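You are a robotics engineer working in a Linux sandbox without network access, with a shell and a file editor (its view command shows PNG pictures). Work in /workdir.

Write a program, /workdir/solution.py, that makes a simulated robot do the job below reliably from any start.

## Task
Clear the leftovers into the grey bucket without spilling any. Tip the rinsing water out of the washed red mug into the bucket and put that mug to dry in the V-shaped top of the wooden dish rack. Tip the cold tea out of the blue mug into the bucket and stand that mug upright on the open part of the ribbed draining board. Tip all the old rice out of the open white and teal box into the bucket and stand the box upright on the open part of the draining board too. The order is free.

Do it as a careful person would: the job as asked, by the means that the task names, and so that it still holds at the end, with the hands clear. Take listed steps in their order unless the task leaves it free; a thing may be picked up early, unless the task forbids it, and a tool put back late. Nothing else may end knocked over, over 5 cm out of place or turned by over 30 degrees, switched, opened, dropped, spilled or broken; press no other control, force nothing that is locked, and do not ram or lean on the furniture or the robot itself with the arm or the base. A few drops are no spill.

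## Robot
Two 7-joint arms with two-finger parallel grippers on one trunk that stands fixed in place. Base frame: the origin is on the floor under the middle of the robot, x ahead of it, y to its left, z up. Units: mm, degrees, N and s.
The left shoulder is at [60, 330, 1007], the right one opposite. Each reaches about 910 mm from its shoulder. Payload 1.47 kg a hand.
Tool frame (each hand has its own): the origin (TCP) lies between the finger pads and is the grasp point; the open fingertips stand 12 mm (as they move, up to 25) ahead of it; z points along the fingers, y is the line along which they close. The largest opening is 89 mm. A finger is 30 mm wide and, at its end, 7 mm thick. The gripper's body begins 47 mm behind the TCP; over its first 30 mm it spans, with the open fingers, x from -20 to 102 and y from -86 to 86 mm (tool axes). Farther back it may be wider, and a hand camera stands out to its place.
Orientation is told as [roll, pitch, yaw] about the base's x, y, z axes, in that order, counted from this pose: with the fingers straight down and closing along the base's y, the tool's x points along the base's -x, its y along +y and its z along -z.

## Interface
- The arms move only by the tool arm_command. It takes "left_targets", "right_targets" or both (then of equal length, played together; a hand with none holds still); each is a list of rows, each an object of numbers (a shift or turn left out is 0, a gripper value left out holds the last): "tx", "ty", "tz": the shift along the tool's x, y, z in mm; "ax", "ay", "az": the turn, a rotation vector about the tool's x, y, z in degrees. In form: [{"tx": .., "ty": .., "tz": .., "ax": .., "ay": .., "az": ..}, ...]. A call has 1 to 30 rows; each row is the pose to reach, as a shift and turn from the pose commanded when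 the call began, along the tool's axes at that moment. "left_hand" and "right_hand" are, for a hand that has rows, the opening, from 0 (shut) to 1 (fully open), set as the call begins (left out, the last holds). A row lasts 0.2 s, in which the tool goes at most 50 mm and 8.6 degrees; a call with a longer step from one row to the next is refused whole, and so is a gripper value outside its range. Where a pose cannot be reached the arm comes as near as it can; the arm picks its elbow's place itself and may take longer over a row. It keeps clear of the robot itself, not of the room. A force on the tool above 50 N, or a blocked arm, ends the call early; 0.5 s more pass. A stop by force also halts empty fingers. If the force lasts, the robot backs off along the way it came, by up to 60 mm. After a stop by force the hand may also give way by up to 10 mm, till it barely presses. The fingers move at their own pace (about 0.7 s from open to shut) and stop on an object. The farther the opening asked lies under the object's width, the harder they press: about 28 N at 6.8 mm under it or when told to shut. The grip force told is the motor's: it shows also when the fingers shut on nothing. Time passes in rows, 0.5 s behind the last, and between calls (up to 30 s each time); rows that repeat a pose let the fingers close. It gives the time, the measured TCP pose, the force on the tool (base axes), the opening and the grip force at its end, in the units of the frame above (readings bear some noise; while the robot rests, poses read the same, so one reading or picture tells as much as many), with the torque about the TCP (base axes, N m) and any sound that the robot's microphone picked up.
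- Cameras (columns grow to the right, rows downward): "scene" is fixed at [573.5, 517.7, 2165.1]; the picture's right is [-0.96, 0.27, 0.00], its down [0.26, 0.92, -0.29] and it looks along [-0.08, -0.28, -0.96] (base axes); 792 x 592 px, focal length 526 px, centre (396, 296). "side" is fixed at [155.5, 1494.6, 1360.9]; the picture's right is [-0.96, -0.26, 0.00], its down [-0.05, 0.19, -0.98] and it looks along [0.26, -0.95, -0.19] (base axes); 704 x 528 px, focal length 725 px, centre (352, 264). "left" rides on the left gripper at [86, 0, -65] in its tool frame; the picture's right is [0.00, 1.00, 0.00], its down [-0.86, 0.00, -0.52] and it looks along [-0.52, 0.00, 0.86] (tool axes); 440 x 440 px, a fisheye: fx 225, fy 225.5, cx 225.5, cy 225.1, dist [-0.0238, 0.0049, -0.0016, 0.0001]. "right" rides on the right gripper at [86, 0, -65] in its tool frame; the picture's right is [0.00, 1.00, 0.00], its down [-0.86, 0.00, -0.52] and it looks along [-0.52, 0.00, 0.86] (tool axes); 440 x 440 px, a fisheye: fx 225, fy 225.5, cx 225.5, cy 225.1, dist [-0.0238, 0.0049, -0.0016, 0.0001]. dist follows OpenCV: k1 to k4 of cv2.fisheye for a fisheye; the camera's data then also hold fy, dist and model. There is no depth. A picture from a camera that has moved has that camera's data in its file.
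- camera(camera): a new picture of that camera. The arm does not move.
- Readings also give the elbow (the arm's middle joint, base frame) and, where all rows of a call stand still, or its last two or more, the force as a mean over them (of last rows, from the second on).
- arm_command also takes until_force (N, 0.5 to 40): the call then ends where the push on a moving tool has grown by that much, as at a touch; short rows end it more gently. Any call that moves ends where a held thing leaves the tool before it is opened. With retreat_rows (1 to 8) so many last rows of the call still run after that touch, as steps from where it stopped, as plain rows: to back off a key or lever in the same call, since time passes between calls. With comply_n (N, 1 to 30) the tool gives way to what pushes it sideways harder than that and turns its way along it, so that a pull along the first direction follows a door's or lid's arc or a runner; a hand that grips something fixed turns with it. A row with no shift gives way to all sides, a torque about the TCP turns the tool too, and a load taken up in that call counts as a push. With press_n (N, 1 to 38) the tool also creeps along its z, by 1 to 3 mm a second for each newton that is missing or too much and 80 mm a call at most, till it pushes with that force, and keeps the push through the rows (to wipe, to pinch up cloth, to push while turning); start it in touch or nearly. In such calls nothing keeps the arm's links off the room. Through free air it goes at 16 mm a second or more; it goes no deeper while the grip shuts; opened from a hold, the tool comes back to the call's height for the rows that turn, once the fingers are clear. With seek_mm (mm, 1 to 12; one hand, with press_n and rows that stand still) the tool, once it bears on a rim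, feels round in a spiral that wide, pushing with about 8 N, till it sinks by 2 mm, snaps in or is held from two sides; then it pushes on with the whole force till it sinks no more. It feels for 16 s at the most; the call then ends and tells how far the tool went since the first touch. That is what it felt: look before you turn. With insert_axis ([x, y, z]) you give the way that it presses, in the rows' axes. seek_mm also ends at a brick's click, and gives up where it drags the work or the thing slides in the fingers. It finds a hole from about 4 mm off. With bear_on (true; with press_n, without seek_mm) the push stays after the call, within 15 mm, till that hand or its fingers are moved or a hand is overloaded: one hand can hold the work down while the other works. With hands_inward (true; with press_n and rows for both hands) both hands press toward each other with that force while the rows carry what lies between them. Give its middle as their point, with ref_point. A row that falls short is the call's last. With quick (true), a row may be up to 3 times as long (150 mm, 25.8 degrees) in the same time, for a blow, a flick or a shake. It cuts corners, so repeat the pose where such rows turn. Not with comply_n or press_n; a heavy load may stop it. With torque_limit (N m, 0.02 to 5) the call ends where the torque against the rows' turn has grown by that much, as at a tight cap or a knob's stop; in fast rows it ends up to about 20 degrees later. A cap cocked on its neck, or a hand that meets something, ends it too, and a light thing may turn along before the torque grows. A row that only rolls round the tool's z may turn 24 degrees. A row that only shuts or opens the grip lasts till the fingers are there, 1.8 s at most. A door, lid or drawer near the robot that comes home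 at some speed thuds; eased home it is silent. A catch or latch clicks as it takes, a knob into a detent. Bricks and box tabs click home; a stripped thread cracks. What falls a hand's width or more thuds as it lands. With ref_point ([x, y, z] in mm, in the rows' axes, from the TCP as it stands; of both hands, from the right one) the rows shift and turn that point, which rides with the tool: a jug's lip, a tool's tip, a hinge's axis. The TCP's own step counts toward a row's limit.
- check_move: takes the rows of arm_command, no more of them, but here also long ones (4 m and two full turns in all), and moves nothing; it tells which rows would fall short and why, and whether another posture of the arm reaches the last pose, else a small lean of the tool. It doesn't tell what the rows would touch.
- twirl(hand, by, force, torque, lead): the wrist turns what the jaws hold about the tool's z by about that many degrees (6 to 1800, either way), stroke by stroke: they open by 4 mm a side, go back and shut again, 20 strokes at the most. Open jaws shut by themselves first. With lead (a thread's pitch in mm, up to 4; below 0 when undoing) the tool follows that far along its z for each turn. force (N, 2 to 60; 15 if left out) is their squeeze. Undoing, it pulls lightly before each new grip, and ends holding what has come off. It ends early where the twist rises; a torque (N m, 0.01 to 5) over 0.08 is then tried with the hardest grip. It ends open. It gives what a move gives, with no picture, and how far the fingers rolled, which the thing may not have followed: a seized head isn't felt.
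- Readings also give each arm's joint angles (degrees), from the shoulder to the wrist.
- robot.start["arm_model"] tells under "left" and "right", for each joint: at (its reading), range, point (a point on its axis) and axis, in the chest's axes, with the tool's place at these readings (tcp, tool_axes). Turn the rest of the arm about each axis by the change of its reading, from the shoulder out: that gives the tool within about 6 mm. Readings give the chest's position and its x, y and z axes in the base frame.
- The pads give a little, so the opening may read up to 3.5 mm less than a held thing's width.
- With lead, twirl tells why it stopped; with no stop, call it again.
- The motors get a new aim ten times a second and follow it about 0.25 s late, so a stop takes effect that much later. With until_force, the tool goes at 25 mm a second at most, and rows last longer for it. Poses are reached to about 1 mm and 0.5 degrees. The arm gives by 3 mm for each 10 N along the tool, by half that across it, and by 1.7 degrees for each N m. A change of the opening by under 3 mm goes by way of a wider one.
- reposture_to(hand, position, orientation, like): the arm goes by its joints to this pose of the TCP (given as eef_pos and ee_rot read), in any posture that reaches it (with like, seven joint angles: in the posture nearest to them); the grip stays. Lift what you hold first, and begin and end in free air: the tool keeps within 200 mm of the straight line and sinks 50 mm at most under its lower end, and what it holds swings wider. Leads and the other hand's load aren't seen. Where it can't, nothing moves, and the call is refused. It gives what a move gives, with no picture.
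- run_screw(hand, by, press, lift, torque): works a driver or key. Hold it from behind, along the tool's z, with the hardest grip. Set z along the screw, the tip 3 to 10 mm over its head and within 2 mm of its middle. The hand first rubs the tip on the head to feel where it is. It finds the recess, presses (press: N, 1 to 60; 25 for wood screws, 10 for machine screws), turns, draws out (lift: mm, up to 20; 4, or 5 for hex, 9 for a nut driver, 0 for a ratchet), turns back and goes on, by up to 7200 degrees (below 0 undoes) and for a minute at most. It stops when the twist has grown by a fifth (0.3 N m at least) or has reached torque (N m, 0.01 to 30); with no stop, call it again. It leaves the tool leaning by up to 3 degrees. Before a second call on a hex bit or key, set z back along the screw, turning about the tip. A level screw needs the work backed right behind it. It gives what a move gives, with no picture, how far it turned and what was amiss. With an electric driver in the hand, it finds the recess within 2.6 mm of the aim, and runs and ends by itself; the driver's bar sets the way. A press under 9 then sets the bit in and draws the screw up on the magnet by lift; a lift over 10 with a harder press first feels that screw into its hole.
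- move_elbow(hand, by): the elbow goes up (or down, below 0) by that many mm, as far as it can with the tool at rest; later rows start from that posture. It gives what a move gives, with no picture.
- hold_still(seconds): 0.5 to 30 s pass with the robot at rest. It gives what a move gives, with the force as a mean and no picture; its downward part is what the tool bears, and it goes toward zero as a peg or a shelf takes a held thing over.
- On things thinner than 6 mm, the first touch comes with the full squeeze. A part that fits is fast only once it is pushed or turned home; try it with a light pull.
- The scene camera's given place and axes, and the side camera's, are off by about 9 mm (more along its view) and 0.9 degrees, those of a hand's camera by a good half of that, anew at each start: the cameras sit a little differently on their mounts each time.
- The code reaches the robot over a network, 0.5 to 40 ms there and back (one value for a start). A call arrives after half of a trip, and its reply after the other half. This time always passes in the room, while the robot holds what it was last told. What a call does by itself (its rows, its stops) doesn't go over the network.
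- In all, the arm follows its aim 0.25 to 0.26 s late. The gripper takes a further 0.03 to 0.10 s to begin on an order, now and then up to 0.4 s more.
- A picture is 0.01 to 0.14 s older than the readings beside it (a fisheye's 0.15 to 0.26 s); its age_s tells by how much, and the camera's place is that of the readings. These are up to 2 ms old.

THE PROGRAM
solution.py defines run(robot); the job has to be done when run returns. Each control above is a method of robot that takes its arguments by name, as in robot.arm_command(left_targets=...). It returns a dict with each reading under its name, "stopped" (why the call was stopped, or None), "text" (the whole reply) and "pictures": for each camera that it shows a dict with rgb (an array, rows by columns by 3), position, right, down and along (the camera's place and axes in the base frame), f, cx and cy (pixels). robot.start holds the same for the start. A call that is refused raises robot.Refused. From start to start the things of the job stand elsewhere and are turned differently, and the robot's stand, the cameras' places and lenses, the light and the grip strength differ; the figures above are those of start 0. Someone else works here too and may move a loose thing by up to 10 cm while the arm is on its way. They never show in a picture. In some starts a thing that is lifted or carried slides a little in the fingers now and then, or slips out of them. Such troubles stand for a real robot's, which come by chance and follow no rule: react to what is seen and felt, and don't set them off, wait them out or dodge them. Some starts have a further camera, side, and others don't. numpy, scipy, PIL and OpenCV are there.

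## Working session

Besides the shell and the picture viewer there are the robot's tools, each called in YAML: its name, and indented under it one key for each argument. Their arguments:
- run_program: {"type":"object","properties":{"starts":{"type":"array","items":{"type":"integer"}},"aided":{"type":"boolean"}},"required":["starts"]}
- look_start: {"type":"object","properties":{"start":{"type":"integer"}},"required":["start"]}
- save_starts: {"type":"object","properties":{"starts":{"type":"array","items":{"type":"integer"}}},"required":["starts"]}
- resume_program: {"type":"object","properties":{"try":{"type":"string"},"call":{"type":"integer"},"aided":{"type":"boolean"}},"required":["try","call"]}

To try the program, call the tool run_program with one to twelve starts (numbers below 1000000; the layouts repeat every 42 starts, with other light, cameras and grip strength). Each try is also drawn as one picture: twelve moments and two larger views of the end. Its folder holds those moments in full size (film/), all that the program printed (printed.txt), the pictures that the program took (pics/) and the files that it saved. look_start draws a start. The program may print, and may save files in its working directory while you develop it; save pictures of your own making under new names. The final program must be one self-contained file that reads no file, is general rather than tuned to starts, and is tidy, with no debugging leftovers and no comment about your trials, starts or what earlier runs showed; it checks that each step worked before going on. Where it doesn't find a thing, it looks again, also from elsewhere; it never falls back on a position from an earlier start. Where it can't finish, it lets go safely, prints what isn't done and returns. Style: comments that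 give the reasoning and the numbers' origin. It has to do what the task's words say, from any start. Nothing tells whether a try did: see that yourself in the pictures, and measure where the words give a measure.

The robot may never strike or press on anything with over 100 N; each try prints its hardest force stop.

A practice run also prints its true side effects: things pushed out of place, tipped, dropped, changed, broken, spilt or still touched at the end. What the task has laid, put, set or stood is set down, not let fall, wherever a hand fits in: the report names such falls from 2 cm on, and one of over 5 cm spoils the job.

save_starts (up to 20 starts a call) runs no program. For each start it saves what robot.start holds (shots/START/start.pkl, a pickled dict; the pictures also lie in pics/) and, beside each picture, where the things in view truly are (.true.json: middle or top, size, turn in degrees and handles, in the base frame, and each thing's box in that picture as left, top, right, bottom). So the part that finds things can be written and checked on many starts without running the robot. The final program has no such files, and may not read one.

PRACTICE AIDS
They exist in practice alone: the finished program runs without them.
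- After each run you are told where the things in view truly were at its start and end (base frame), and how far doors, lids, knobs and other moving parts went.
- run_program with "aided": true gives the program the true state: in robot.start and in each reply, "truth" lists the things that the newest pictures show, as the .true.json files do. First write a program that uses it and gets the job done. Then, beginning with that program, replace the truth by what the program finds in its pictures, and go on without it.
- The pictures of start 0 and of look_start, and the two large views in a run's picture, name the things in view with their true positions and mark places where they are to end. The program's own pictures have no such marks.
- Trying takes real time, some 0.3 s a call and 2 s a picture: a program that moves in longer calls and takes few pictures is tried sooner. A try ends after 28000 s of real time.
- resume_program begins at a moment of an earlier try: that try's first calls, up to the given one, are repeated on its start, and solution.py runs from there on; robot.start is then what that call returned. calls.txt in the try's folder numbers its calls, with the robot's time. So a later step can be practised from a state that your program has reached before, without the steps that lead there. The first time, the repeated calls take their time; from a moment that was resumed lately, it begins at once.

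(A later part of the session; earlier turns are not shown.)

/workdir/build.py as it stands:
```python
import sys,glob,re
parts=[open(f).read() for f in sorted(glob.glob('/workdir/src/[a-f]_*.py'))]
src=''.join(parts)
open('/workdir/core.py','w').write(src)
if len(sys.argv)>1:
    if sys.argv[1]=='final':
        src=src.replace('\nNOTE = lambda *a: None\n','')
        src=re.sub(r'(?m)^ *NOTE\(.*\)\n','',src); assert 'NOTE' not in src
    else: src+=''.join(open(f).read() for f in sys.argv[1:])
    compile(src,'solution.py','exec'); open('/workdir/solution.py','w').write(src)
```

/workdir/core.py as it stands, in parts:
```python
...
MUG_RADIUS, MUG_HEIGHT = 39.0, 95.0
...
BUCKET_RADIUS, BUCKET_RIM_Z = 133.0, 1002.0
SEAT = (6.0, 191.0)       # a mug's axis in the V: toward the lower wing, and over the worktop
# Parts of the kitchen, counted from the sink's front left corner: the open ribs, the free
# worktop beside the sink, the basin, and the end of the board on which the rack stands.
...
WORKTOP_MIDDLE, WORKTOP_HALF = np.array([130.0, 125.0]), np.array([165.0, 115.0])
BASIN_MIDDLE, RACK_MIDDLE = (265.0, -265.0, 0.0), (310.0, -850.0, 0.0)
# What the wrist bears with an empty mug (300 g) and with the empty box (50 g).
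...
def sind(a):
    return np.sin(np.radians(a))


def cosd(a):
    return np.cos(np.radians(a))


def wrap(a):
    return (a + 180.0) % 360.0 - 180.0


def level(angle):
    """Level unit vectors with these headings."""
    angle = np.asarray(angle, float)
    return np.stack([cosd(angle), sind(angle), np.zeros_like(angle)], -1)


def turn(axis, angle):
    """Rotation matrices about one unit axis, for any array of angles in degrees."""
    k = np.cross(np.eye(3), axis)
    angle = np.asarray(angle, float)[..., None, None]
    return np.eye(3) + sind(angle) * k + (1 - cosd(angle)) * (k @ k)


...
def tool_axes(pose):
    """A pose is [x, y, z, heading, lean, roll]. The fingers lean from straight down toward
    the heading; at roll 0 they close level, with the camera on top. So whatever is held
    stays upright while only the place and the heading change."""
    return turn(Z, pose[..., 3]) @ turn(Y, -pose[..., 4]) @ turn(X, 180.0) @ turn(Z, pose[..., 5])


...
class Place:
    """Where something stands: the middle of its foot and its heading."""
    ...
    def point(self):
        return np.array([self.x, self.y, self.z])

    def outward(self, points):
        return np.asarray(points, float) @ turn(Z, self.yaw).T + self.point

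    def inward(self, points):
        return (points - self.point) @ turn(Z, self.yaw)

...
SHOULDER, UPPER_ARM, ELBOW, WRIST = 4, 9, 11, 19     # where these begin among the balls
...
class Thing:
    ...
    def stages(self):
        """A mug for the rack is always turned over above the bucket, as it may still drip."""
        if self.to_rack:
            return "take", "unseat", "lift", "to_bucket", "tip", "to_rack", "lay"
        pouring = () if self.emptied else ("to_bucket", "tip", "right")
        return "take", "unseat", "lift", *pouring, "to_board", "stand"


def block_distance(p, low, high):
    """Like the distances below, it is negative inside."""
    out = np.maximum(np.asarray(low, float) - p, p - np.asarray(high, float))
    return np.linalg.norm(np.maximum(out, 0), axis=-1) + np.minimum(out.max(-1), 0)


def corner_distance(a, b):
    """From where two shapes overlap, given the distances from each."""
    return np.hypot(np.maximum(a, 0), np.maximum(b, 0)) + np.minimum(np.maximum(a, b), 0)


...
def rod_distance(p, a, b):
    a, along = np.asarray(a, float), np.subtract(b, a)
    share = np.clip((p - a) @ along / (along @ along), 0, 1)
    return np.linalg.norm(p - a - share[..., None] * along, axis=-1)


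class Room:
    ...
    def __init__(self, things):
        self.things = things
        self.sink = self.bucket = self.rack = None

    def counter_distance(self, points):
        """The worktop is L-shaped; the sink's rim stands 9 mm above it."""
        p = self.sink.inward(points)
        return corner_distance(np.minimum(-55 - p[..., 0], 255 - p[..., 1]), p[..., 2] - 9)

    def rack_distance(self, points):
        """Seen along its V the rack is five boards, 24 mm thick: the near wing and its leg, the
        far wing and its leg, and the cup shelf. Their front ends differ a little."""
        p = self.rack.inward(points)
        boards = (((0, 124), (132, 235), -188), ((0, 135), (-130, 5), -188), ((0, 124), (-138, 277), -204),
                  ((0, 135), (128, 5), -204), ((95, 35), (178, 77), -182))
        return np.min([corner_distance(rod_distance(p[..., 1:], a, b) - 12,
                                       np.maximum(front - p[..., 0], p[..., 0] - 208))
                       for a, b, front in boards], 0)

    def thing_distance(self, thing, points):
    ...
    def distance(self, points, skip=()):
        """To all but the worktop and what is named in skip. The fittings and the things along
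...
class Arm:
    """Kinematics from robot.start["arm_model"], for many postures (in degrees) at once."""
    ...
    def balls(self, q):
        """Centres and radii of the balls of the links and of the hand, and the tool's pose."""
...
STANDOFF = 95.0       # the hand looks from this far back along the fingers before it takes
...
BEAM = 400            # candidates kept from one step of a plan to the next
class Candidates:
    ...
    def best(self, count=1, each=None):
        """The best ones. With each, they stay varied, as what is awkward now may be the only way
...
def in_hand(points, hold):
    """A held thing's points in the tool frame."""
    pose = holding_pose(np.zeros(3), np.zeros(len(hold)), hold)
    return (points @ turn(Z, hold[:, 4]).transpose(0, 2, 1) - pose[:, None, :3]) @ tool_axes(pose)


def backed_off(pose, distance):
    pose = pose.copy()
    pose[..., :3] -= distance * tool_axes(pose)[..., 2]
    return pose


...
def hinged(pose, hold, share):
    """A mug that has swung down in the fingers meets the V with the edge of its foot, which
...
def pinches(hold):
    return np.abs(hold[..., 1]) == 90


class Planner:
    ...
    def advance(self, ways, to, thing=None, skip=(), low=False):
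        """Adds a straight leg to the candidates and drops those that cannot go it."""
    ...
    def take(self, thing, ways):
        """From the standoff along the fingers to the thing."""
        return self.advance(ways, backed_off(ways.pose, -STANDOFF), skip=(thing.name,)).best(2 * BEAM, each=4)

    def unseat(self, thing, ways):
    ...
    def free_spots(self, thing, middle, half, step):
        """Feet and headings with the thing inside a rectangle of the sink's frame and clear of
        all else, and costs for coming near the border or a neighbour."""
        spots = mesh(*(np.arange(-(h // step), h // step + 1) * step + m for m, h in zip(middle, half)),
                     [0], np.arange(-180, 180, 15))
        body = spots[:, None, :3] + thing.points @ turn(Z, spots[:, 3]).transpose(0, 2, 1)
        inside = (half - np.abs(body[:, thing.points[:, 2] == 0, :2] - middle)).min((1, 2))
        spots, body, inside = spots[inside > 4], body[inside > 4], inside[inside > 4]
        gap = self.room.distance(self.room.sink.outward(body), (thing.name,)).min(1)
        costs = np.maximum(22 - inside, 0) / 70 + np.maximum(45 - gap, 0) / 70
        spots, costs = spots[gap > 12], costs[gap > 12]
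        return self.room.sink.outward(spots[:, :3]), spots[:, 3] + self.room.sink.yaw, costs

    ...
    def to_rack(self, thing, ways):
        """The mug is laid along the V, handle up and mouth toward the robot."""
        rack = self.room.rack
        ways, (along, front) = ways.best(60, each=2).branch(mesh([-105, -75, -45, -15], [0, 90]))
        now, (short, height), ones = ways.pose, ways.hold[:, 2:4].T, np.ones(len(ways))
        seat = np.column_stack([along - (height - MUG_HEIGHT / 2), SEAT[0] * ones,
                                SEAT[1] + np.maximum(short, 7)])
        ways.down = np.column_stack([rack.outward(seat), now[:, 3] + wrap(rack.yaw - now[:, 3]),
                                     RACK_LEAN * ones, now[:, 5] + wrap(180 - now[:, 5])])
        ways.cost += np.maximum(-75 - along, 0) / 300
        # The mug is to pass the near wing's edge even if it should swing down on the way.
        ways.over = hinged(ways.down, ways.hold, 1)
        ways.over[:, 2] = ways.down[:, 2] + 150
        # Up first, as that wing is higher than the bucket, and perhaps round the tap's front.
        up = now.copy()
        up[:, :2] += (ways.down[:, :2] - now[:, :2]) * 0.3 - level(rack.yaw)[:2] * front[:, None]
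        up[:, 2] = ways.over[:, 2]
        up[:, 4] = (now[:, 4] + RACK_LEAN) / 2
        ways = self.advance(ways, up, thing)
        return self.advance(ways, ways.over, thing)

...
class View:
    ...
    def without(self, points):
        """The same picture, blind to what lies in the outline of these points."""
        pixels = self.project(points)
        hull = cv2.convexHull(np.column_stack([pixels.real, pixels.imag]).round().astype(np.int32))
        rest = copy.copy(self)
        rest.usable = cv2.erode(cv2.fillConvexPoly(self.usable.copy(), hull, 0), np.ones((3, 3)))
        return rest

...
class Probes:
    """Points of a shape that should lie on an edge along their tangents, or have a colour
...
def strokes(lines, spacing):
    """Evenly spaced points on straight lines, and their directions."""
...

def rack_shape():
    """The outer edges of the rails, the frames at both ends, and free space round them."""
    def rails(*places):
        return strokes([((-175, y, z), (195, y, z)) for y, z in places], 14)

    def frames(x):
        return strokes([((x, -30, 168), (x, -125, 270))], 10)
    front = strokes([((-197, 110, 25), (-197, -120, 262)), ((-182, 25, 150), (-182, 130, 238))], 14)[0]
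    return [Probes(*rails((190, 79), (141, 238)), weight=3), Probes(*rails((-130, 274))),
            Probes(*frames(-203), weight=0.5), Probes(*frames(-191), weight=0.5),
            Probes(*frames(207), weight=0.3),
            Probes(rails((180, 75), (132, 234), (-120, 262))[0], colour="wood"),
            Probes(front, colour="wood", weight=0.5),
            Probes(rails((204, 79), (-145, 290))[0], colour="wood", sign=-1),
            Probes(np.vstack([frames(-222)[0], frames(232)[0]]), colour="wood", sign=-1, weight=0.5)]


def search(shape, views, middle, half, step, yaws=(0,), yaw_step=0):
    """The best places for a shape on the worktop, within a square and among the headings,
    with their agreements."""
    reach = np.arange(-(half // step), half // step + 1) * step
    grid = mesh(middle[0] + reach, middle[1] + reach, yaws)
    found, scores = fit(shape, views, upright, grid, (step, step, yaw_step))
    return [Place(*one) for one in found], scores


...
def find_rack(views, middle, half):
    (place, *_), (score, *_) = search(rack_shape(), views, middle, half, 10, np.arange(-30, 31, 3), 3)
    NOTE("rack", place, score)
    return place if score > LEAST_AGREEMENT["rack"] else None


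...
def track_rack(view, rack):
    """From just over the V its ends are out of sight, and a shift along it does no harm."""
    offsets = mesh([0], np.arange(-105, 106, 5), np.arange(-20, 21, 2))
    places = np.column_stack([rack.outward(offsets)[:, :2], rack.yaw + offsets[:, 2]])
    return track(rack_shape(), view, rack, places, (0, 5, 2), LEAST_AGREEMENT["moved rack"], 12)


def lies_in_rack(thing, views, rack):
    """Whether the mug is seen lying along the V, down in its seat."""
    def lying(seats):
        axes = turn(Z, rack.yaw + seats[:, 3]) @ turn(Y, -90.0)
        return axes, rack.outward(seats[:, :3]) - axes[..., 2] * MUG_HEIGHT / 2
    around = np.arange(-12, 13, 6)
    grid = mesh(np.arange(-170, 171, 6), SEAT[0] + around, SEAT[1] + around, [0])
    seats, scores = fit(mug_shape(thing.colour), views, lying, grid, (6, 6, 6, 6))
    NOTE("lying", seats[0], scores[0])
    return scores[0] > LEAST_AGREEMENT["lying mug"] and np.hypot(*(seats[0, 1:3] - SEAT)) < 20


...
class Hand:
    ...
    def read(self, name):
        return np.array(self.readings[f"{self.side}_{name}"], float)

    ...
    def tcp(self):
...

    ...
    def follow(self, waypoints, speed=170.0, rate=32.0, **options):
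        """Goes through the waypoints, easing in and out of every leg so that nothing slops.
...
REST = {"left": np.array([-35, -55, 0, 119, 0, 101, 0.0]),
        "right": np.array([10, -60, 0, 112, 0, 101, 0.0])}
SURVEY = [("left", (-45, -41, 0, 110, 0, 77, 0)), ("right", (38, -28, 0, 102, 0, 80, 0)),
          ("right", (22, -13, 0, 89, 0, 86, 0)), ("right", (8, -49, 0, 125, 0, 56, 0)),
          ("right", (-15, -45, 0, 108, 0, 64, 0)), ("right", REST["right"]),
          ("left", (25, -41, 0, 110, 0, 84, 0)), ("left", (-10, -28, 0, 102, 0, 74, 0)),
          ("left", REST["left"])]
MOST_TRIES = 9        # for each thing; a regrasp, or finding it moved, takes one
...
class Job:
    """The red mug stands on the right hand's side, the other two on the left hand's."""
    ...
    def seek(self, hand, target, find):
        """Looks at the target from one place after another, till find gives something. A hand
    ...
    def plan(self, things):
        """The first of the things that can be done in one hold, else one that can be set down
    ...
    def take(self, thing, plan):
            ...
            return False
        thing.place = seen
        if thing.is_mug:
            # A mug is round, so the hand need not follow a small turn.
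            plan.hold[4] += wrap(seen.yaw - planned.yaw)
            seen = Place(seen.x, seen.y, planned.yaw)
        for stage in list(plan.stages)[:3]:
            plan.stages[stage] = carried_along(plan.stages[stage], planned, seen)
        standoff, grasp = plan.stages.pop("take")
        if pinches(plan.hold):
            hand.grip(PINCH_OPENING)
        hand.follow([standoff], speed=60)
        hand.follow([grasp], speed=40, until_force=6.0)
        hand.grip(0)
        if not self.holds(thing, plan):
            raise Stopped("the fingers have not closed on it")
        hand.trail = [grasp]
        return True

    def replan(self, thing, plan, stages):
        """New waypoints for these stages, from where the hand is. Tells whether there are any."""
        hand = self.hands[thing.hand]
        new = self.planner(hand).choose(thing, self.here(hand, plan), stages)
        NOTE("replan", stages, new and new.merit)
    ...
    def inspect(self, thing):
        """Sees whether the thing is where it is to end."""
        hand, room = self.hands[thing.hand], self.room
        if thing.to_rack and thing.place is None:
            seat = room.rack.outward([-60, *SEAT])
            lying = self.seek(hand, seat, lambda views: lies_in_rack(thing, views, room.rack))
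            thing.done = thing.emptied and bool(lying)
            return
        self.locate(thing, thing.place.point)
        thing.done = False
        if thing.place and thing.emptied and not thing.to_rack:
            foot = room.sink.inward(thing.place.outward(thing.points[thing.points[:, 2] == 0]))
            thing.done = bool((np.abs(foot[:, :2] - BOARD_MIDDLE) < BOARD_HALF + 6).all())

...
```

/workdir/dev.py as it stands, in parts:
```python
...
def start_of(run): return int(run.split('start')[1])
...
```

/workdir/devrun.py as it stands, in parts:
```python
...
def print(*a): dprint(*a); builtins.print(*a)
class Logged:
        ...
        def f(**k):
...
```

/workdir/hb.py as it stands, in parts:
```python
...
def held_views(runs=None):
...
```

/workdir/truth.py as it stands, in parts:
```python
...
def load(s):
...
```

```bash
cd /workdir && python3 - <<'E'
import re
def sub(f,a,b,n=1):
    s=open(f).read(); assert s.count(a)==n,(f,a,s.count(a)); open(f,'w').write(s.replace(a,b))
A,B,C,D,F=[f'src/{x}.py' for x in ('a_head','b_shapes','c_plan','d_see','f_job')]
sub(A,'''SEAT = (6.0, 191.0)       # a mug's axis in the V: toward the lower wing, and over the worktop
''','''SEAT_HEIGHT = 191.0       # of a mug's axis over the worktop, when it lies in the rack's V
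''')
sub(A,'(310.0, -850.0, 0.0)','(260.0, -850.0, 0.0)')
sub(B,'''        """Seen along its V the rack is five boards, 24 mm thick: the near wing and its leg, the
        far wing and its leg, and the cup shelf. Their front ends differ a little."""
        p = self.rack.inward(points)
        boards = (((0, 124), (132, 235), -188), ((0, 135), (-130, 5), -188), ((0, 124), (-138, 277), -204),
                  ((0, 135), (128, 5), -204), ((95, 35), (178, 77), -182))
        return np.min([corner_distance(rod_distance(p[..., 1:], a, b) - 12,
                                       np.maximum(front - p[..., 0], p[..., 0] - 208))
                       for a, b, front in boards], 0)
''','''        """Seen along its V the rack is five boards, 24 mm thick: the low wing and its leg, the
        high wing and its leg, and the cup shelf. Their half lengths differ a little."""
        p = self.rack.inward(points)
        boards = (((0, 124), (132, 235), 188), ((0, 135), (-130, 5), 188), ((0, 124), (-138, 277), 204),
                  ((0, 135), (128, 5), 204), ((95, 35), (178, 77), 182))
        return np.min([corner_distance(rod_distance(p[..., 1:], a, b) - 12, np.abs(p[..., 0]) - half)
                       for a, b, half in boards], 0)

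    def overhang_distance(self, points):
        """To the rack's outline from above. Inside it nothing can go straight up or down."""
        return block_distance(self.rack.inward(points)[..., :2], (-204, -150), (204, 190))
''')
sub(B,'''        self.sink = self.bucket = self.rack = None

''','''        self.sink = self.bucket = self.rack = None

    @property
    def trough(self):
        """The line over which a mug settles in the V, 6 mm toward the lower and flatter wing.
        It heads away from the robot, whichever way round the rack stands."""
        return Place(*self.rack.outward(6 * Y)[:2], wrap(2 * self.rack.yaw) / 2)

''')
sub(C,'''        """From the standoff along the fingers to the thing."""
        return self.advance(ways, backed_off(ways.pose, -STANDOFF), skip=(thing.name,)).best(2 * BEAM, each=4)
''','''        """From the standoff along the fingers to the thing. A handle may reach under the rack's
        shelf, so the thing is then drawn 25 mm clear of that, rising by 2 mm or so as it goes."""
        ways = self.advance(ways, backed_off(ways.pose, -STANDOFF), skip=(thing.name,)).best(2 * BEAM, each=4)
        pose = ways.pose
        body = in_hand(thing.points, ways.hold) @ tool_axes(pose).transpose(0, 2, 1) + pose[:, None, :3]
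        lacking = np.maximum(25 - self.room.overhang_distance(body).min(1, keepdims=True), 0)
        pose[:, :3] += lacking * (level(self.room.trough.yaw + 90) + 0.08 * Z)
        return self.advance(ways, pose, thing, low=True)
''')
sub(C,'''        gap = self.room.distance(self.room.sink.outward(body), (thing.name,)).min(1)
''','''        body = self.room.sink.outward(body)
        gap = np.minimum(self.room.distance(body, (thing.name,)), self.room.overhang_distance(body)).min(1)
''')
sub(C,'''        rack = self.room.rack
        ways, (along, front)''','''        trough = self.room.trough
        ways, (along, front)''')
sub(C,'''        seat = np.column_stack([along - (height - MUG_HEIGHT / 2), SEAT[0] * ones,
                                SEAT[1] + np.maximum(short, 7)])
        ways.down = np.column_stack([rack.outward(seat), now[:, 3] + wrap(rack.yaw - now[:, 3]),
''','''        seat = np.column_stack([along - (height - MUG_HEIGHT / 2), 0 * ones,
                                SEAT_HEIGHT + np.maximum(short, 7)])
        ways.down = np.column_stack([trough.outward(seat), now[:, 3] + wrap(trough.yaw - now[:, 3]),
''')
sub(C,'''        # The mug is to pass the near wing's edge even if it should swing down on the way.
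        ways.over = hinged(ways.down, ways.hold, 1)
        ways.over[:, 2] = ways.down[:, 2] + 150
''','''        # The mug is to pass the near wing's edge even if it should swing down on the way.
        # That edge is 42 mm higher when the rack is turned end for end.
        ways.over = hinged(ways.down, ways.hold, 1)
        ways.over[:, 2] = ways.down[:, 2] + 150 + 42 * (cosd(self.room.rack.yaw) < 0)
''')
sub(C,'level(rack.yaw)[:2] * front','level(trough.yaw)[:2] * front')
s=open(D).read()
a=s.index('def rack_shape():'); b=s.index('def search(')
s=s[:a]+'''def rack_shape():
    """The outer edges of the rails and of the frames at both ends, and free space round them.
    Which rail stands out against the background depends on the side it is seen from."""
    def rails(*places):
        return strokes([((-185, y, z), (185, y, z)) for y, z in places], 14)

    def frames(x, foot=(-30, 183), top=(-120, 280)):
        return strokes([((end, *foot), (end, *top)) for end in (-x, x)], 10)

    def free(y, z, side):
        return Probes(rails((y, z))[0], colour="wood", sign=-1, normals=side, weight=0.5)
    shelf_side = np.array([0, cosd(17), sind(17)])     # from elsewhere the low wing hides the shelf
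    ends = np.vstack([frames(197, (110, 25), (-120, 270))[0], frames(182, (25, 160), (125, 245))[0]])
    return [Probes(*rails((189, 81)), normals=shelf_side, weight=1.5),
            Probes(*rails((141, 240), (-138, 269)), weight=3),
            Probes(*frames(204)), Probes(*frames(191), weight=0.3),
            Probes(rails((180, 75), (132, 234), (-126, 260))[0], colour="wood"),
            Probes(ends, colour="wood", weight=0.5),
            free(204, 79, shelf_side), free(158, 238, -shelf_side), free(-152, 280, Y), free(-150, 5, -Y),
            Probes(frames(220)[0], colour="wood", sign=-1, weight=0.5)]


'''+s[b:]
open(D,'w').write(s)
sub(D,'''    (place, *_), (score, *_) = search(rack_shape(), views, middle, half, 10, np.arange(-30, 31, 3), 3)
''','''    """It stands across the board, either way round."""
    yaws = np.r_[-30:31:3, 150:211:3]
    (place, *_), (score, *_) = search(rack_shape(), views, middle, half, 10, yaws, 3)
''')
sub(D,'''def lies_in_rack(thing, views, rack):''','''def lies_in_rack(thing, views, trough):''')
sub(D,'''turn(Z, rack.yaw + seats[:, 3]) @ turn(Y, -90.0)
        return axes, rack.outward(''','''turn(Z, trough.yaw + seats[:, 3]) @ turn(Y, -90.0)
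        return axes, trough.outward(''')
sub(D,'SEAT[0] + around, SEAT[1] + around','around, SEAT_HEIGHT + around')
sub(D,'np.hypot(*(seats[0, 1:3] - SEAT)) < 20','np.hypot(seats[0, 1], seats[0, 2] - SEAT_HEIGHT) < 20')
sub(F,'''            seat = room.rack.outward([-60, *SEAT])
            lying = self.seek(hand, seat, lambda views: lies_in_rack(thing, views, room.rack))
''','''            seat = room.trough.outward([-60, 0, SEAT_HEIGHT])
            lying = self.seek(hand, seat, lambda views: lies_in_rack(thing, views, room.trough))
''')
sub(F,'standoff, grasp = plan.stages.pop("take")','standoff, grasp, drawn = plan.stages.pop("take")')
sub(F,'''        hand.trail = [grasp]
        return True
''','''        hand.trail = [grasp]
        hand.follow([drawn], speed=40)
        # From now on this is the place to put it back to.
        hand.trail = [drawn]
        thing.place = Place(*(thing.place.point + (drawn - grasp)[:3])[:2], thing.place.yaw)
        return True
''')
E
python3 build.py && grep -n "SEAT\b\|SEAT\[" core.py; awk 'length>110' core.py
cat > sim.py <<'E'
# sim.py SEEDS : Job.plan loop offline with measuring noise (seed%1000<42: that layout; <500 mixed; else random rack/mug)
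import sys,time
from truth import *
np.set_printoptions(precision=0,suppress=True,linewidth=200)
N=42; ROOMS=[load(s)[1] for s in range(N)]; ST=load(5)[0]
def rel(room,p,K): return Place(p.x-room.sink.x+K.x,p.y-room.sink.y+K.y,p.yaw)
def layout(seed,noise=4):
    rng=np.random.default_rng(seed); seed%=1000
    while True:
        a,b,c,d,e=[ROOMS[seed]]*5 if seed<N else [ROOMS[i] for i in rng.integers(N,size=5)]
        K=a.sink if seed<N else Place(rng.choice([252,302,352]),rng.choice([360,410,460]))
        class R: start=ST
        J=Job(R); room=J.room; room.sink=K; room.bucket=rel(b,b.bucket,K); room.rack=rel(c,c.rack,K); red,blue,box=room.things
        red.place=rel(d,d.things[0].place,K); box.place=rel(e,e.things[1].place,K); blue.place=rel(e,e.things[2].place,K)
        if seed>=N: red.place.yaw=rng.uniform(-180,180)
        if seed>=500:
            room.rack=Place(K.x+rng.uniform(170,335),K.y+rng.uniform(-880,-815),rng.uniform(-15,15)+180*rng.integers(2))
            red.place=Place(K.x+rng.uniform(151,340),K.y+rng.uniform(-634,-493),red.place.yaw)
        if seed<N or room.distance(red.place.outward(red.points),('red mug',)).min()>5: break
    for p in (room.sink,room.bucket,room.rack,red.place,blue.place,box.place): p.x+=rng.normal()*noise; p.y+=rng.normal()*noise
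    for h in REST: J.hands[h].readings[h+'_joint angles']=REST[h]
    return J,rng
def play(seed,sides=('right','left')):
    J,rng=layout(seed); room=J.room; out=f'{seed:3d} K{room.sink.point[:2]} rack {room.rack.yaw:4.0f}'; t0=time.time()
    for side in sides:
        while things:=[t for t in room.things if t.hand==side and not t.done and t.tries<MOST_TRIES]:
            t,p=J.plan(things); t.tries+=1
            if p is None: out+=f' | FAIL {t.name}'; t.tries=99; continue
            if 'stand' in p.stages:
                d=p.stages['stand'][1]; f=d[:3]+level(d[3])*p.hold[2]+rng.normal(size=3)*3; t.place=Place(f[0],f[1],d[3]+p.hold[4]+rng.normal()*2)
            else: t.place=None
            if 'shift' in p.stages: out+=f' | re-{t.name[:3]} {p.merit:.2f}'+('p' if pinches(p.hold) else '')
            else: t.done=t.emptied=True; out+=f' | {t.name[:3]} {p.merit:.2f}'
            dr=np.linalg.norm(np.diff(p.stages['take'][1:,:3],axis=0))
            if dr>0: out+=f' d{dr:.0f}'
        if side=='right': room.things[0].place=None; room.things[0].done or (out:=out+' FAIL'); room.things[0].done=True
    print(out,'' if all(t.done for t in room.things if t.hand in sides) else 'FAIL',f'{time.time()-t0:.0f}s',flush=True)
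if __name__=='__main__':
    import os
    for s in map(int,sys.argv[1:]): play(s,os.environ.get('SIDES','right,left').split(','))
E
export OMP_NUM_THREADS=1 OPENBLAS_NUM_THREADS=1; python3 sim.py 32 37 35 1032 1037 1035 > o1.txt 2>&1 & python3 sim.py 10 4 5 23 36 39 > o2.txt 2>&1; wait; cat o1.txt o2.txt
```

```text
 32 K[356. 463.] rack  182 | re-red 0.21 | red 0.41 | ric -0.00 | blu 0.25  67s
 37 K[306. 408.] rack  179 | re-red -0.09 | red 0.38 | blu 0.41 | ric -0.02  58s
 35 K[247. 363.] rack   -2 | re-red -0.01 d31 | red 0.43 | blu 0.30 | ric -0.39  40s
1032 K[356. 470.] rack  182 | re-red 0.19 | red 0.40 | blu -0.01 | ric 0.06  51s
1037 K[308. 403.] rack  179 | re-red -0.07 | red 0.38 | blu 0.41 | ric -0.05  47s
1035 K[243. 363.] rack   -2 | re-red -0.11 d34 | red 0.29 | blu 0.30 | ric -0.37  35s
 10 K[298. 407.] rack   -2 | re-red 0.07 d19 | red 0.42 | blu 0.43 | ric -0.05  59s
  4 K[249. 459.] rack   -5 | re-red 0.05 d20 | red 0.40 | blu 0.39 | ric -0.02  51s
  5 K[349. 455.] rack   -2 | re-red -0.72 d24 | red 0.43 | blu 0.15 | ric 0.10  47s
 23 K[254. 461.] rack   -2 | re-red -0.28 d8 | red 0.40 | blu 0.44 | ric -0.01  47s
 36 K[348. 359.] rack  -12 | red -0.05 d11 | blu 0.31 | ric -0.29  17s
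 39 K[352. 411.] rack    0 | red 0.19 | blu 0.41 | ric 0.09  16s
```

```bash
cd /workdir && cat > z10.py <<'E'
# clearance of the survey's hops in all 42 layouts (true starts) 
from truth import *
np.set_printoptions(precision=0,suppress=True,linewidth=200)
for s in range(42):
    st,room=load(s)
    class R: start=st
    J=Job(R); J.room=room; worst=[]
    q={h:np.array(st[h+'_joint angles'],float) for h in ('left','right')}
    for aside in (0,8,-8):
        w=(999,)
        for i,(h,p) in enumerate(SURVEY):
            p=np.add(p,(aside,0,0,0,0,aside/2,0)); o='left' if h=='right' else 'right'
            c,r=J.hands[o].arm.balls(q[o][None])[:2]
            Q=np.linspace(q[h],p,15); c2,r2=J.hands[h].arm.balls(Q)[:2]
            g=(room.distance(c2[:,SHOULDER:])-r2[SHOULDER:]).min(); q[h]=p
            w=min(w,(round(g),i))
        worst.append(w)
    print(s,round(room.rack.yaw),worst,end=' | ' if s%3<2 else '\n')
E
python3 z10.py; grep -ln "track_rack" *.py
```

```text
0 -2 [(45, 1), (51, 1), (52, 1)] | 1 -2 [(107, 0), (111, 0), (94, 0)] | 2 -9 [(110, 0), (111, 0), (95, 8)]
3 -2 [(111, 0), (111, 0), (95, 8)] | 4 -5 [(81, 1), (51, 1), (53, 1)] | 5 -2 [(24, 1), (51, 1), (53, 1)]
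6 7 [(111, 0), (102, 1), (96, 8)] | 7 -3 [(15, 1), (102, 1), (95, 8)] | 8 -2 [(111, 0), (101, 1), (95, 8)]
9 -2 [(81, 5), (52, 1), (53, 1)] | 10 -2 [(111, 0), (102, 1), (95, 8)] | 11 -2 [(111, 0), (101, 1), (95, 8)]
12 -2 [(111, 0), (101, 1), (95, 8)] | 13 -2 [(111, 0), (101, 1), (95, 8)] | 14 -2 [(111, 0), (101, 1), (95, 8)]
15 -2 [(81, 1), (51, 1), (53, 1)] | 16 -12 [(108, 3), (101, 1), (95, 8)] | 17 -2 [(80, 0), (51, 1), (53, 1)]
18 -2 [(81, 1), (51, 1), (53, 1)] | 19 -2 [(81, 1), (51, 1), (52, 1)] | 20 -2 [(111, 0), (101, 1), (95, 8)]
21 18 [(81, 1), (51, 1), (53, 1)] | 22 1 [(111, 0), (101, 1), (95, 8)] | 23 -2 [(81, 1), (51, 1), (53, 1)]
24 -2 [(111, 0), (101, 1), (95, 8)] | 25 -9 [(111, 0), (108, 3), (95, 8)] | 26 -7 [(103, 3), (101, 1), (95, 8)]
27 -2 [(81, 1), (51, 1), (53, 1)] | 28 6 [(81, 1), (51, 1), (53, 1)] | 29 -10 [(108, 3), (100, 1), (95, 8)]
30 -2 [(81, 5), (51, 1), (53, 1)] | 31 -2 [(46, 1), (51, 1), (53, 1)] | 32 182 [(53, 2), (51, 1), (53, 1)]
33 -2 [(111, 0), (101, 1), (95, 8)] | 34 -2 [(111, 0), (101, 1), (95, 8)] | 35 -2 [(110, 0), (111, 0), (95, 8)]
36 -12 [(111, 0), (105, 3), (95, 8)] | 37 179 [(28, 1), (62, 3), (55, 2)] | 38 -2 [(111, 0), (101, 1), (95, 8)]
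39 0 [(111, 0), (101, 1), (95, 8)] | 40 3 [(110, 0), (101, 1), (95, 8)] | 41 -2 [(81, 1), (51, 1), (53, 1)]
core.py
final_v1.py
solution.py
x5.py
```

```bash
cd /workdir && cat > z11.py <<'E'
from truth import *
np.set_printoptions(precision=0,suppress=True,linewidth=200)
for s in (0,5,7,31,37,32):
    st,room=load(s); arm=Arm(st,'right'); q=np.array(st['right_joint angles'],float)
    Q=np.linspace(q,SURVEY[1][1],8); c,r=arm.balls(Q)[:2]
    g=room.distance(c[:,SHOULDER:])-r[SHOULDER:]; g2=room.rack_distance(c[:,SHOULDER:])-r[SHOULDER:]
    print(s,st['right_eef_pos'],q,g.min(1),g.argmin(1)+SHOULDER,'rack',g2.min(1))
import glob
for f in sorted(glob.glob('runs/02[0236]*/log.pkl')):
    n=int(f.split('start')[1].split('/')[0])
    if n%42 in (5,7,37,0): st=pickle.load(open(f,'rb'))[0][2]; print(n,n%42,st['right_eef_pos'],st['left_eef_pos'])
E
python3 z11.py; cat x5.py | head -40
```

```text
0 [327.3, -451.9, 1253.0] [-39. -24.   9.  91.   4. 113. 151.] [ 45.  95. 123. 113. 116. 102.  90.  81.] [34 34 31 42 13 13 13 13] rack [135. 116. 141. 113. 117. 128. 143. 189.]
5 [316.3, -473.1, 1253.0] [-54. -25.  15.  91.   7. 113. 142.] [ 24.  74. 103. 121. 115. 109.  93.  81.] [34 34 31 42 40 13 13 13] rack [141. 109. 128. 121. 115. 126. 141. 189.]
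7 [405.8, -531.8, 1252.8] [-33.  -4.   2.  72.   0. 111. 150.] [ 15.  55. 110. 112.  98.  98. 123. 132.] [34 40 40 41 41 39 41 13] rack [ 62.  55. 110. 112.  98.  98. 123. 170.]
31 [327.6, -450.7, 1252.9] [-38. -24.   9.  91.   4. 113. 151.] [ 46.  96. 124. 113. 116. 102.  90.  81.] [34 34 31 42 13 13 13 13] rack [135. 116. 141. 113. 117. 128. 144. 190.]
37 [413.5, -518.1, 1252.7] [-42.  -4.  12.  72.   1. 111. 151.] [ 28. 104.  83.  56.  47.  60.  97. 131.] [34 40 41 41 41 39 41 13] rack [ 91. 104.  83.  56.  47.  60.  97. 150.]
32 [460.6, -44.3, 1252.9] [  30.   23.   10.   36.   -5.  121. -142.] [147. 157. 156. 148. 148. 131. 106.  81.] [42 42 17 17 17 13 13 13] rack [147. 157. 172. 189. 205. 181. 157. 139.]
63005 5 [316.4, -473.1, 1252.9] [274.5, 165.4, 1311.5]
16807 7 [317.2, -44.8, 1291.3] [273.3, 167.4, 1310.9]
299 5 [461.1, -40.6, 1252.9] [332.2, 207.1, 1252.9]
63005 5 [316.4, -473.1, 1252.9] [274.5, 165.4, 1311.5]
504000 0 [326.9, -451.9, 1253.0] [302.6, 248.3, 1290.0]
121 37 [318.9, -30.9, 1253.0] [232.1, 220.9, 1335.7]
79 37 [319.4, -17.6, 1281.8] [317.6, 228.8, 1253.0]
from hb import *
import core
notes=[]; core.NOTE=lambda *a: notes.append(a); R={}; rng=np.random.default_rng(0); np.set_printoptions(precision=2)
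for v in held_views():
    x=v.t; t=v.thing; st,room=load(start_of(v.run)); w=v.without(in_hand(t.points*(1.1,1.1,1),v.hold[None])[0]@v.ax.T+v.tcp)
    if start_of(v.run)==11 and not t.is_mug: continue
    for d in (0,25,60):
        if x['tilt']>45: f=core.track_rack(w,Place(*room.rack.outward((0,d*rng.choice([-1,1])+rng.normal()*2,0))[:2],room.rack.yaw+rng.normal()*.5)); p=room.rack; k='rack'
        else: f=core.track_bucket(w,Place(*(room.bucket.point+(4,0,0)+d*level(rng.uniform(0,360))+rng.normal(size=3)*2)[:2])); p=room.bucket; k='bucket'+x['name'][-3:]
        R.setdefault((k,d),[]).append((f.apart(p) if f else -1,notes[-1][3]-notes[-1][2]))
for k,r in sorted(R.items()): r=np.array(r); print(k,r[:,0].round().astype(int),'gain',np.percentile(r[:,1],[0,50,100]))
```

```bash
cd /workdir && cat > z11.py <<'E'
from truth import *
np.set_printoptions(precision=0,suppress=True,linewidth=200)
import glob,os
S=[load(s)[0] for s in range(42)]
for f in sorted(glob.glob('runs/02[0236]*/log.pkl')): S.append({k:v for k,v in pickle.load(open(f,'rb'))[0][2].items() if k!='pictures'})
rooms=[load(s)[1] for s in range(42)]
for h,k in (('right',1),('left',0)):
    arm=Arm(S[0],h); out=[]
    for st in S:
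        q=np.array(st[h+'_joint angles'],float); c,r=arm.balls(np.linspace(q,SURVEY[k][1],16))[:2]
        for i,room in enumerate(rooms):
            g=(room.distance(c[:,SHOULDER:])-r[SHOULDER:]).min(1)
            if g[0]>10: out.append((g.min(),g[0],g.argmin(),i,*st[h+'_eef_pos']))
    out=np.array(sorted(out)); out=out[out[:,2]>0]; print(h,len(out)); print(out[:8])
E
export OMP_NUM_THREADS=1 OPENBLAS_NUM_THREADS=1; python3 z11.py > o1.txt 2>&1 & python3 x5.py > o2.txt 2>&1; wait; cat o1.txt; cut -c1-400 o2.txt
```

```text
right 2205
[[  52.   57.    1.   36.  296. -505. 1253.]
 [  54.   95.   10.   37.  327. -452. 1253.]
 [  54.   96.   10.   37.  328. -451. 1253.]
 [  54.   88.   10.   37.  324. -458. 1253.]
 [  54.   73.   10.   37.  316. -473. 1253.]
 [  57.   74.   10.   37.  316. -473. 1253.]
 [  57.   74.   10.   37.  316. -473. 1253.]
 [  59.   95.   10.   37.  327. -452. 1253.]]
left 3484
[[  80.   82.    3.    0.  350.  366. 1253.]
 [  80.   82.    3.    2.  350.  366. 1253.]
 [  80.   82.    3.    3.  350.  366. 1253.]
 [  80.   82.    3.    4.  350.  366. 1253.]
 [  80.   82.    3.    5.  350.  366. 1253.]
 [  80.   82.    3.    6.  350.  366. 1253.]
 [  80.   82.    3.    7.  350.  366. 1253.]
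 [  80.   82.    3.    8.  350.  366. 1253.]]
Traceback (most recent call last):
  File "/workdir/x5.py", line 9, in <module>
    else: f=core.track_bucket(w,Place(*(room.bucket.point+(4,0,0)+d*level(rng.uniform(0,360))+rng.normal(size=3)*2)[:2])); p=room.bucket; k='bucket'+x['name'][-3:]
            ~~~~~~~~~~~~~~~~~^^^^^^^^^^^^^^^^^^^^^^^^^^^^^^^^^^^^^^^^^^^^^^^^^^^^^^^^^^^^^^^^^^^^^^^^^^^^^^^^^^^^^^^^^^^^
  File "/workdir/core.py", line 1298, in track_bucket
    places = room.sink.outward(BASIN_MIDDLE + offsets) * (1, 1, 0)
             ^^^^^^^^^
AttributeError: 'Place' object has no attribute 'sink'
```

```bash
cd /workdir && cat > x5.py <<'E'
from hb import *
import core,sys
if len(sys.argv)>1:
    import final_v1; core.rack_shape=lambda: [core.Probes(**p.__dict__) for p in final_v1.rack_shape()]
notes=[]; core.NOTE=lambda *a: notes.append(a); R={}; rng=np.random.default_rng(0); np.set_printoptions(precision=2)
for v in held_views():
    x=v.t; t=v.thing; st,room=load(start_of(v.run)%42)
    if not t.is_mug or x['tilt']<45 or room.overhang_distance(v.tcp)>0 or v.tcp[2]<1200: continue
    w=v.without(in_hand(t.points*(1.1,1.1,1),v.hold[None])[0]@v.ax.T+v.tcp)
    for d in (0,0.1,25,60):
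        f=core.track_rack(w,Place(*room.rack.outward((rng.normal()*5,d*rng.choice([-1,1])+rng.normal()*3,0))[:2],room.rack.yaw+rng.normal()*.7)); p=room.rack
        R.setdefault(round(d),[]).append((abs(p.inward(f.point)[1]) if f else -1,notes[-1][3]-notes[-1][2],notes[-1][3]))
for k,r in sorted(R.items()): r=np.array(r); print(k,r[:,0].round().astype(int),'gain',np.percentile(r[:,1],[0,50,100]),'score',np.percentile(r[:,2],[0,50,100]))
E
export OMP_NUM_THREADS=1 OPENBLAS_NUM_THREADS=1; python3 x5.py > o1.txt 2>&1 & python3 x5.py old > o2.txt 2>&1; wait; cat o1.txt o2.txt; grep -h "track" runs/023*/dev.txt | head -0
```

```text
0 [-1 -1 -1 -1 -1 -1 -1 -1 -1 -1 -1 -1 -1 -1 -1 -1 -1 -1 -1 -1 -1 -1 -1 -1 -1 -1 -1 -1 -1 -1 -1 -1] gain [-0.01  0.01  0.11] score [0.34 0.39 0.42]
25 [2 3 1 5 1 0 1 1 1 1 1 5 2 1 1 3] gain [0.26 0.32 0.43] score [0.35 0.39 0.42]
60 [1 2 2 2 0 2 1 4 1 2 2 4 2 1 1 3] gain [0.27 0.34 0.41] score [0.34 0.39 0.42]
0 [-1 -1 -1 -1 -1 -1 -1 -1 -1 -1 -1 -1 -1 -1 -1 -1 -1 -1 -1 -1 -1 -1 -1  6 -1 -1 -1 -1 -1 -1 -1 -1] gain [-0.    0.02  0.2 ] score [0.27 0.33 0.37]
25 [2 1 1 1 0 3 1 1 2 1 1 6 1 2 1 6] gain [0.27 0.33 0.38] score [0.27 0.33 0.39]
60 [3 2 2 1 1 2 3 0 2 1 0 7 1 2 1 5] gain [0.29 0.33 0.38] score [0.26 0.33 0.39]
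```

```bash
cd /workdir && python3 build.py devrun.py
```

```text
(no output)
```

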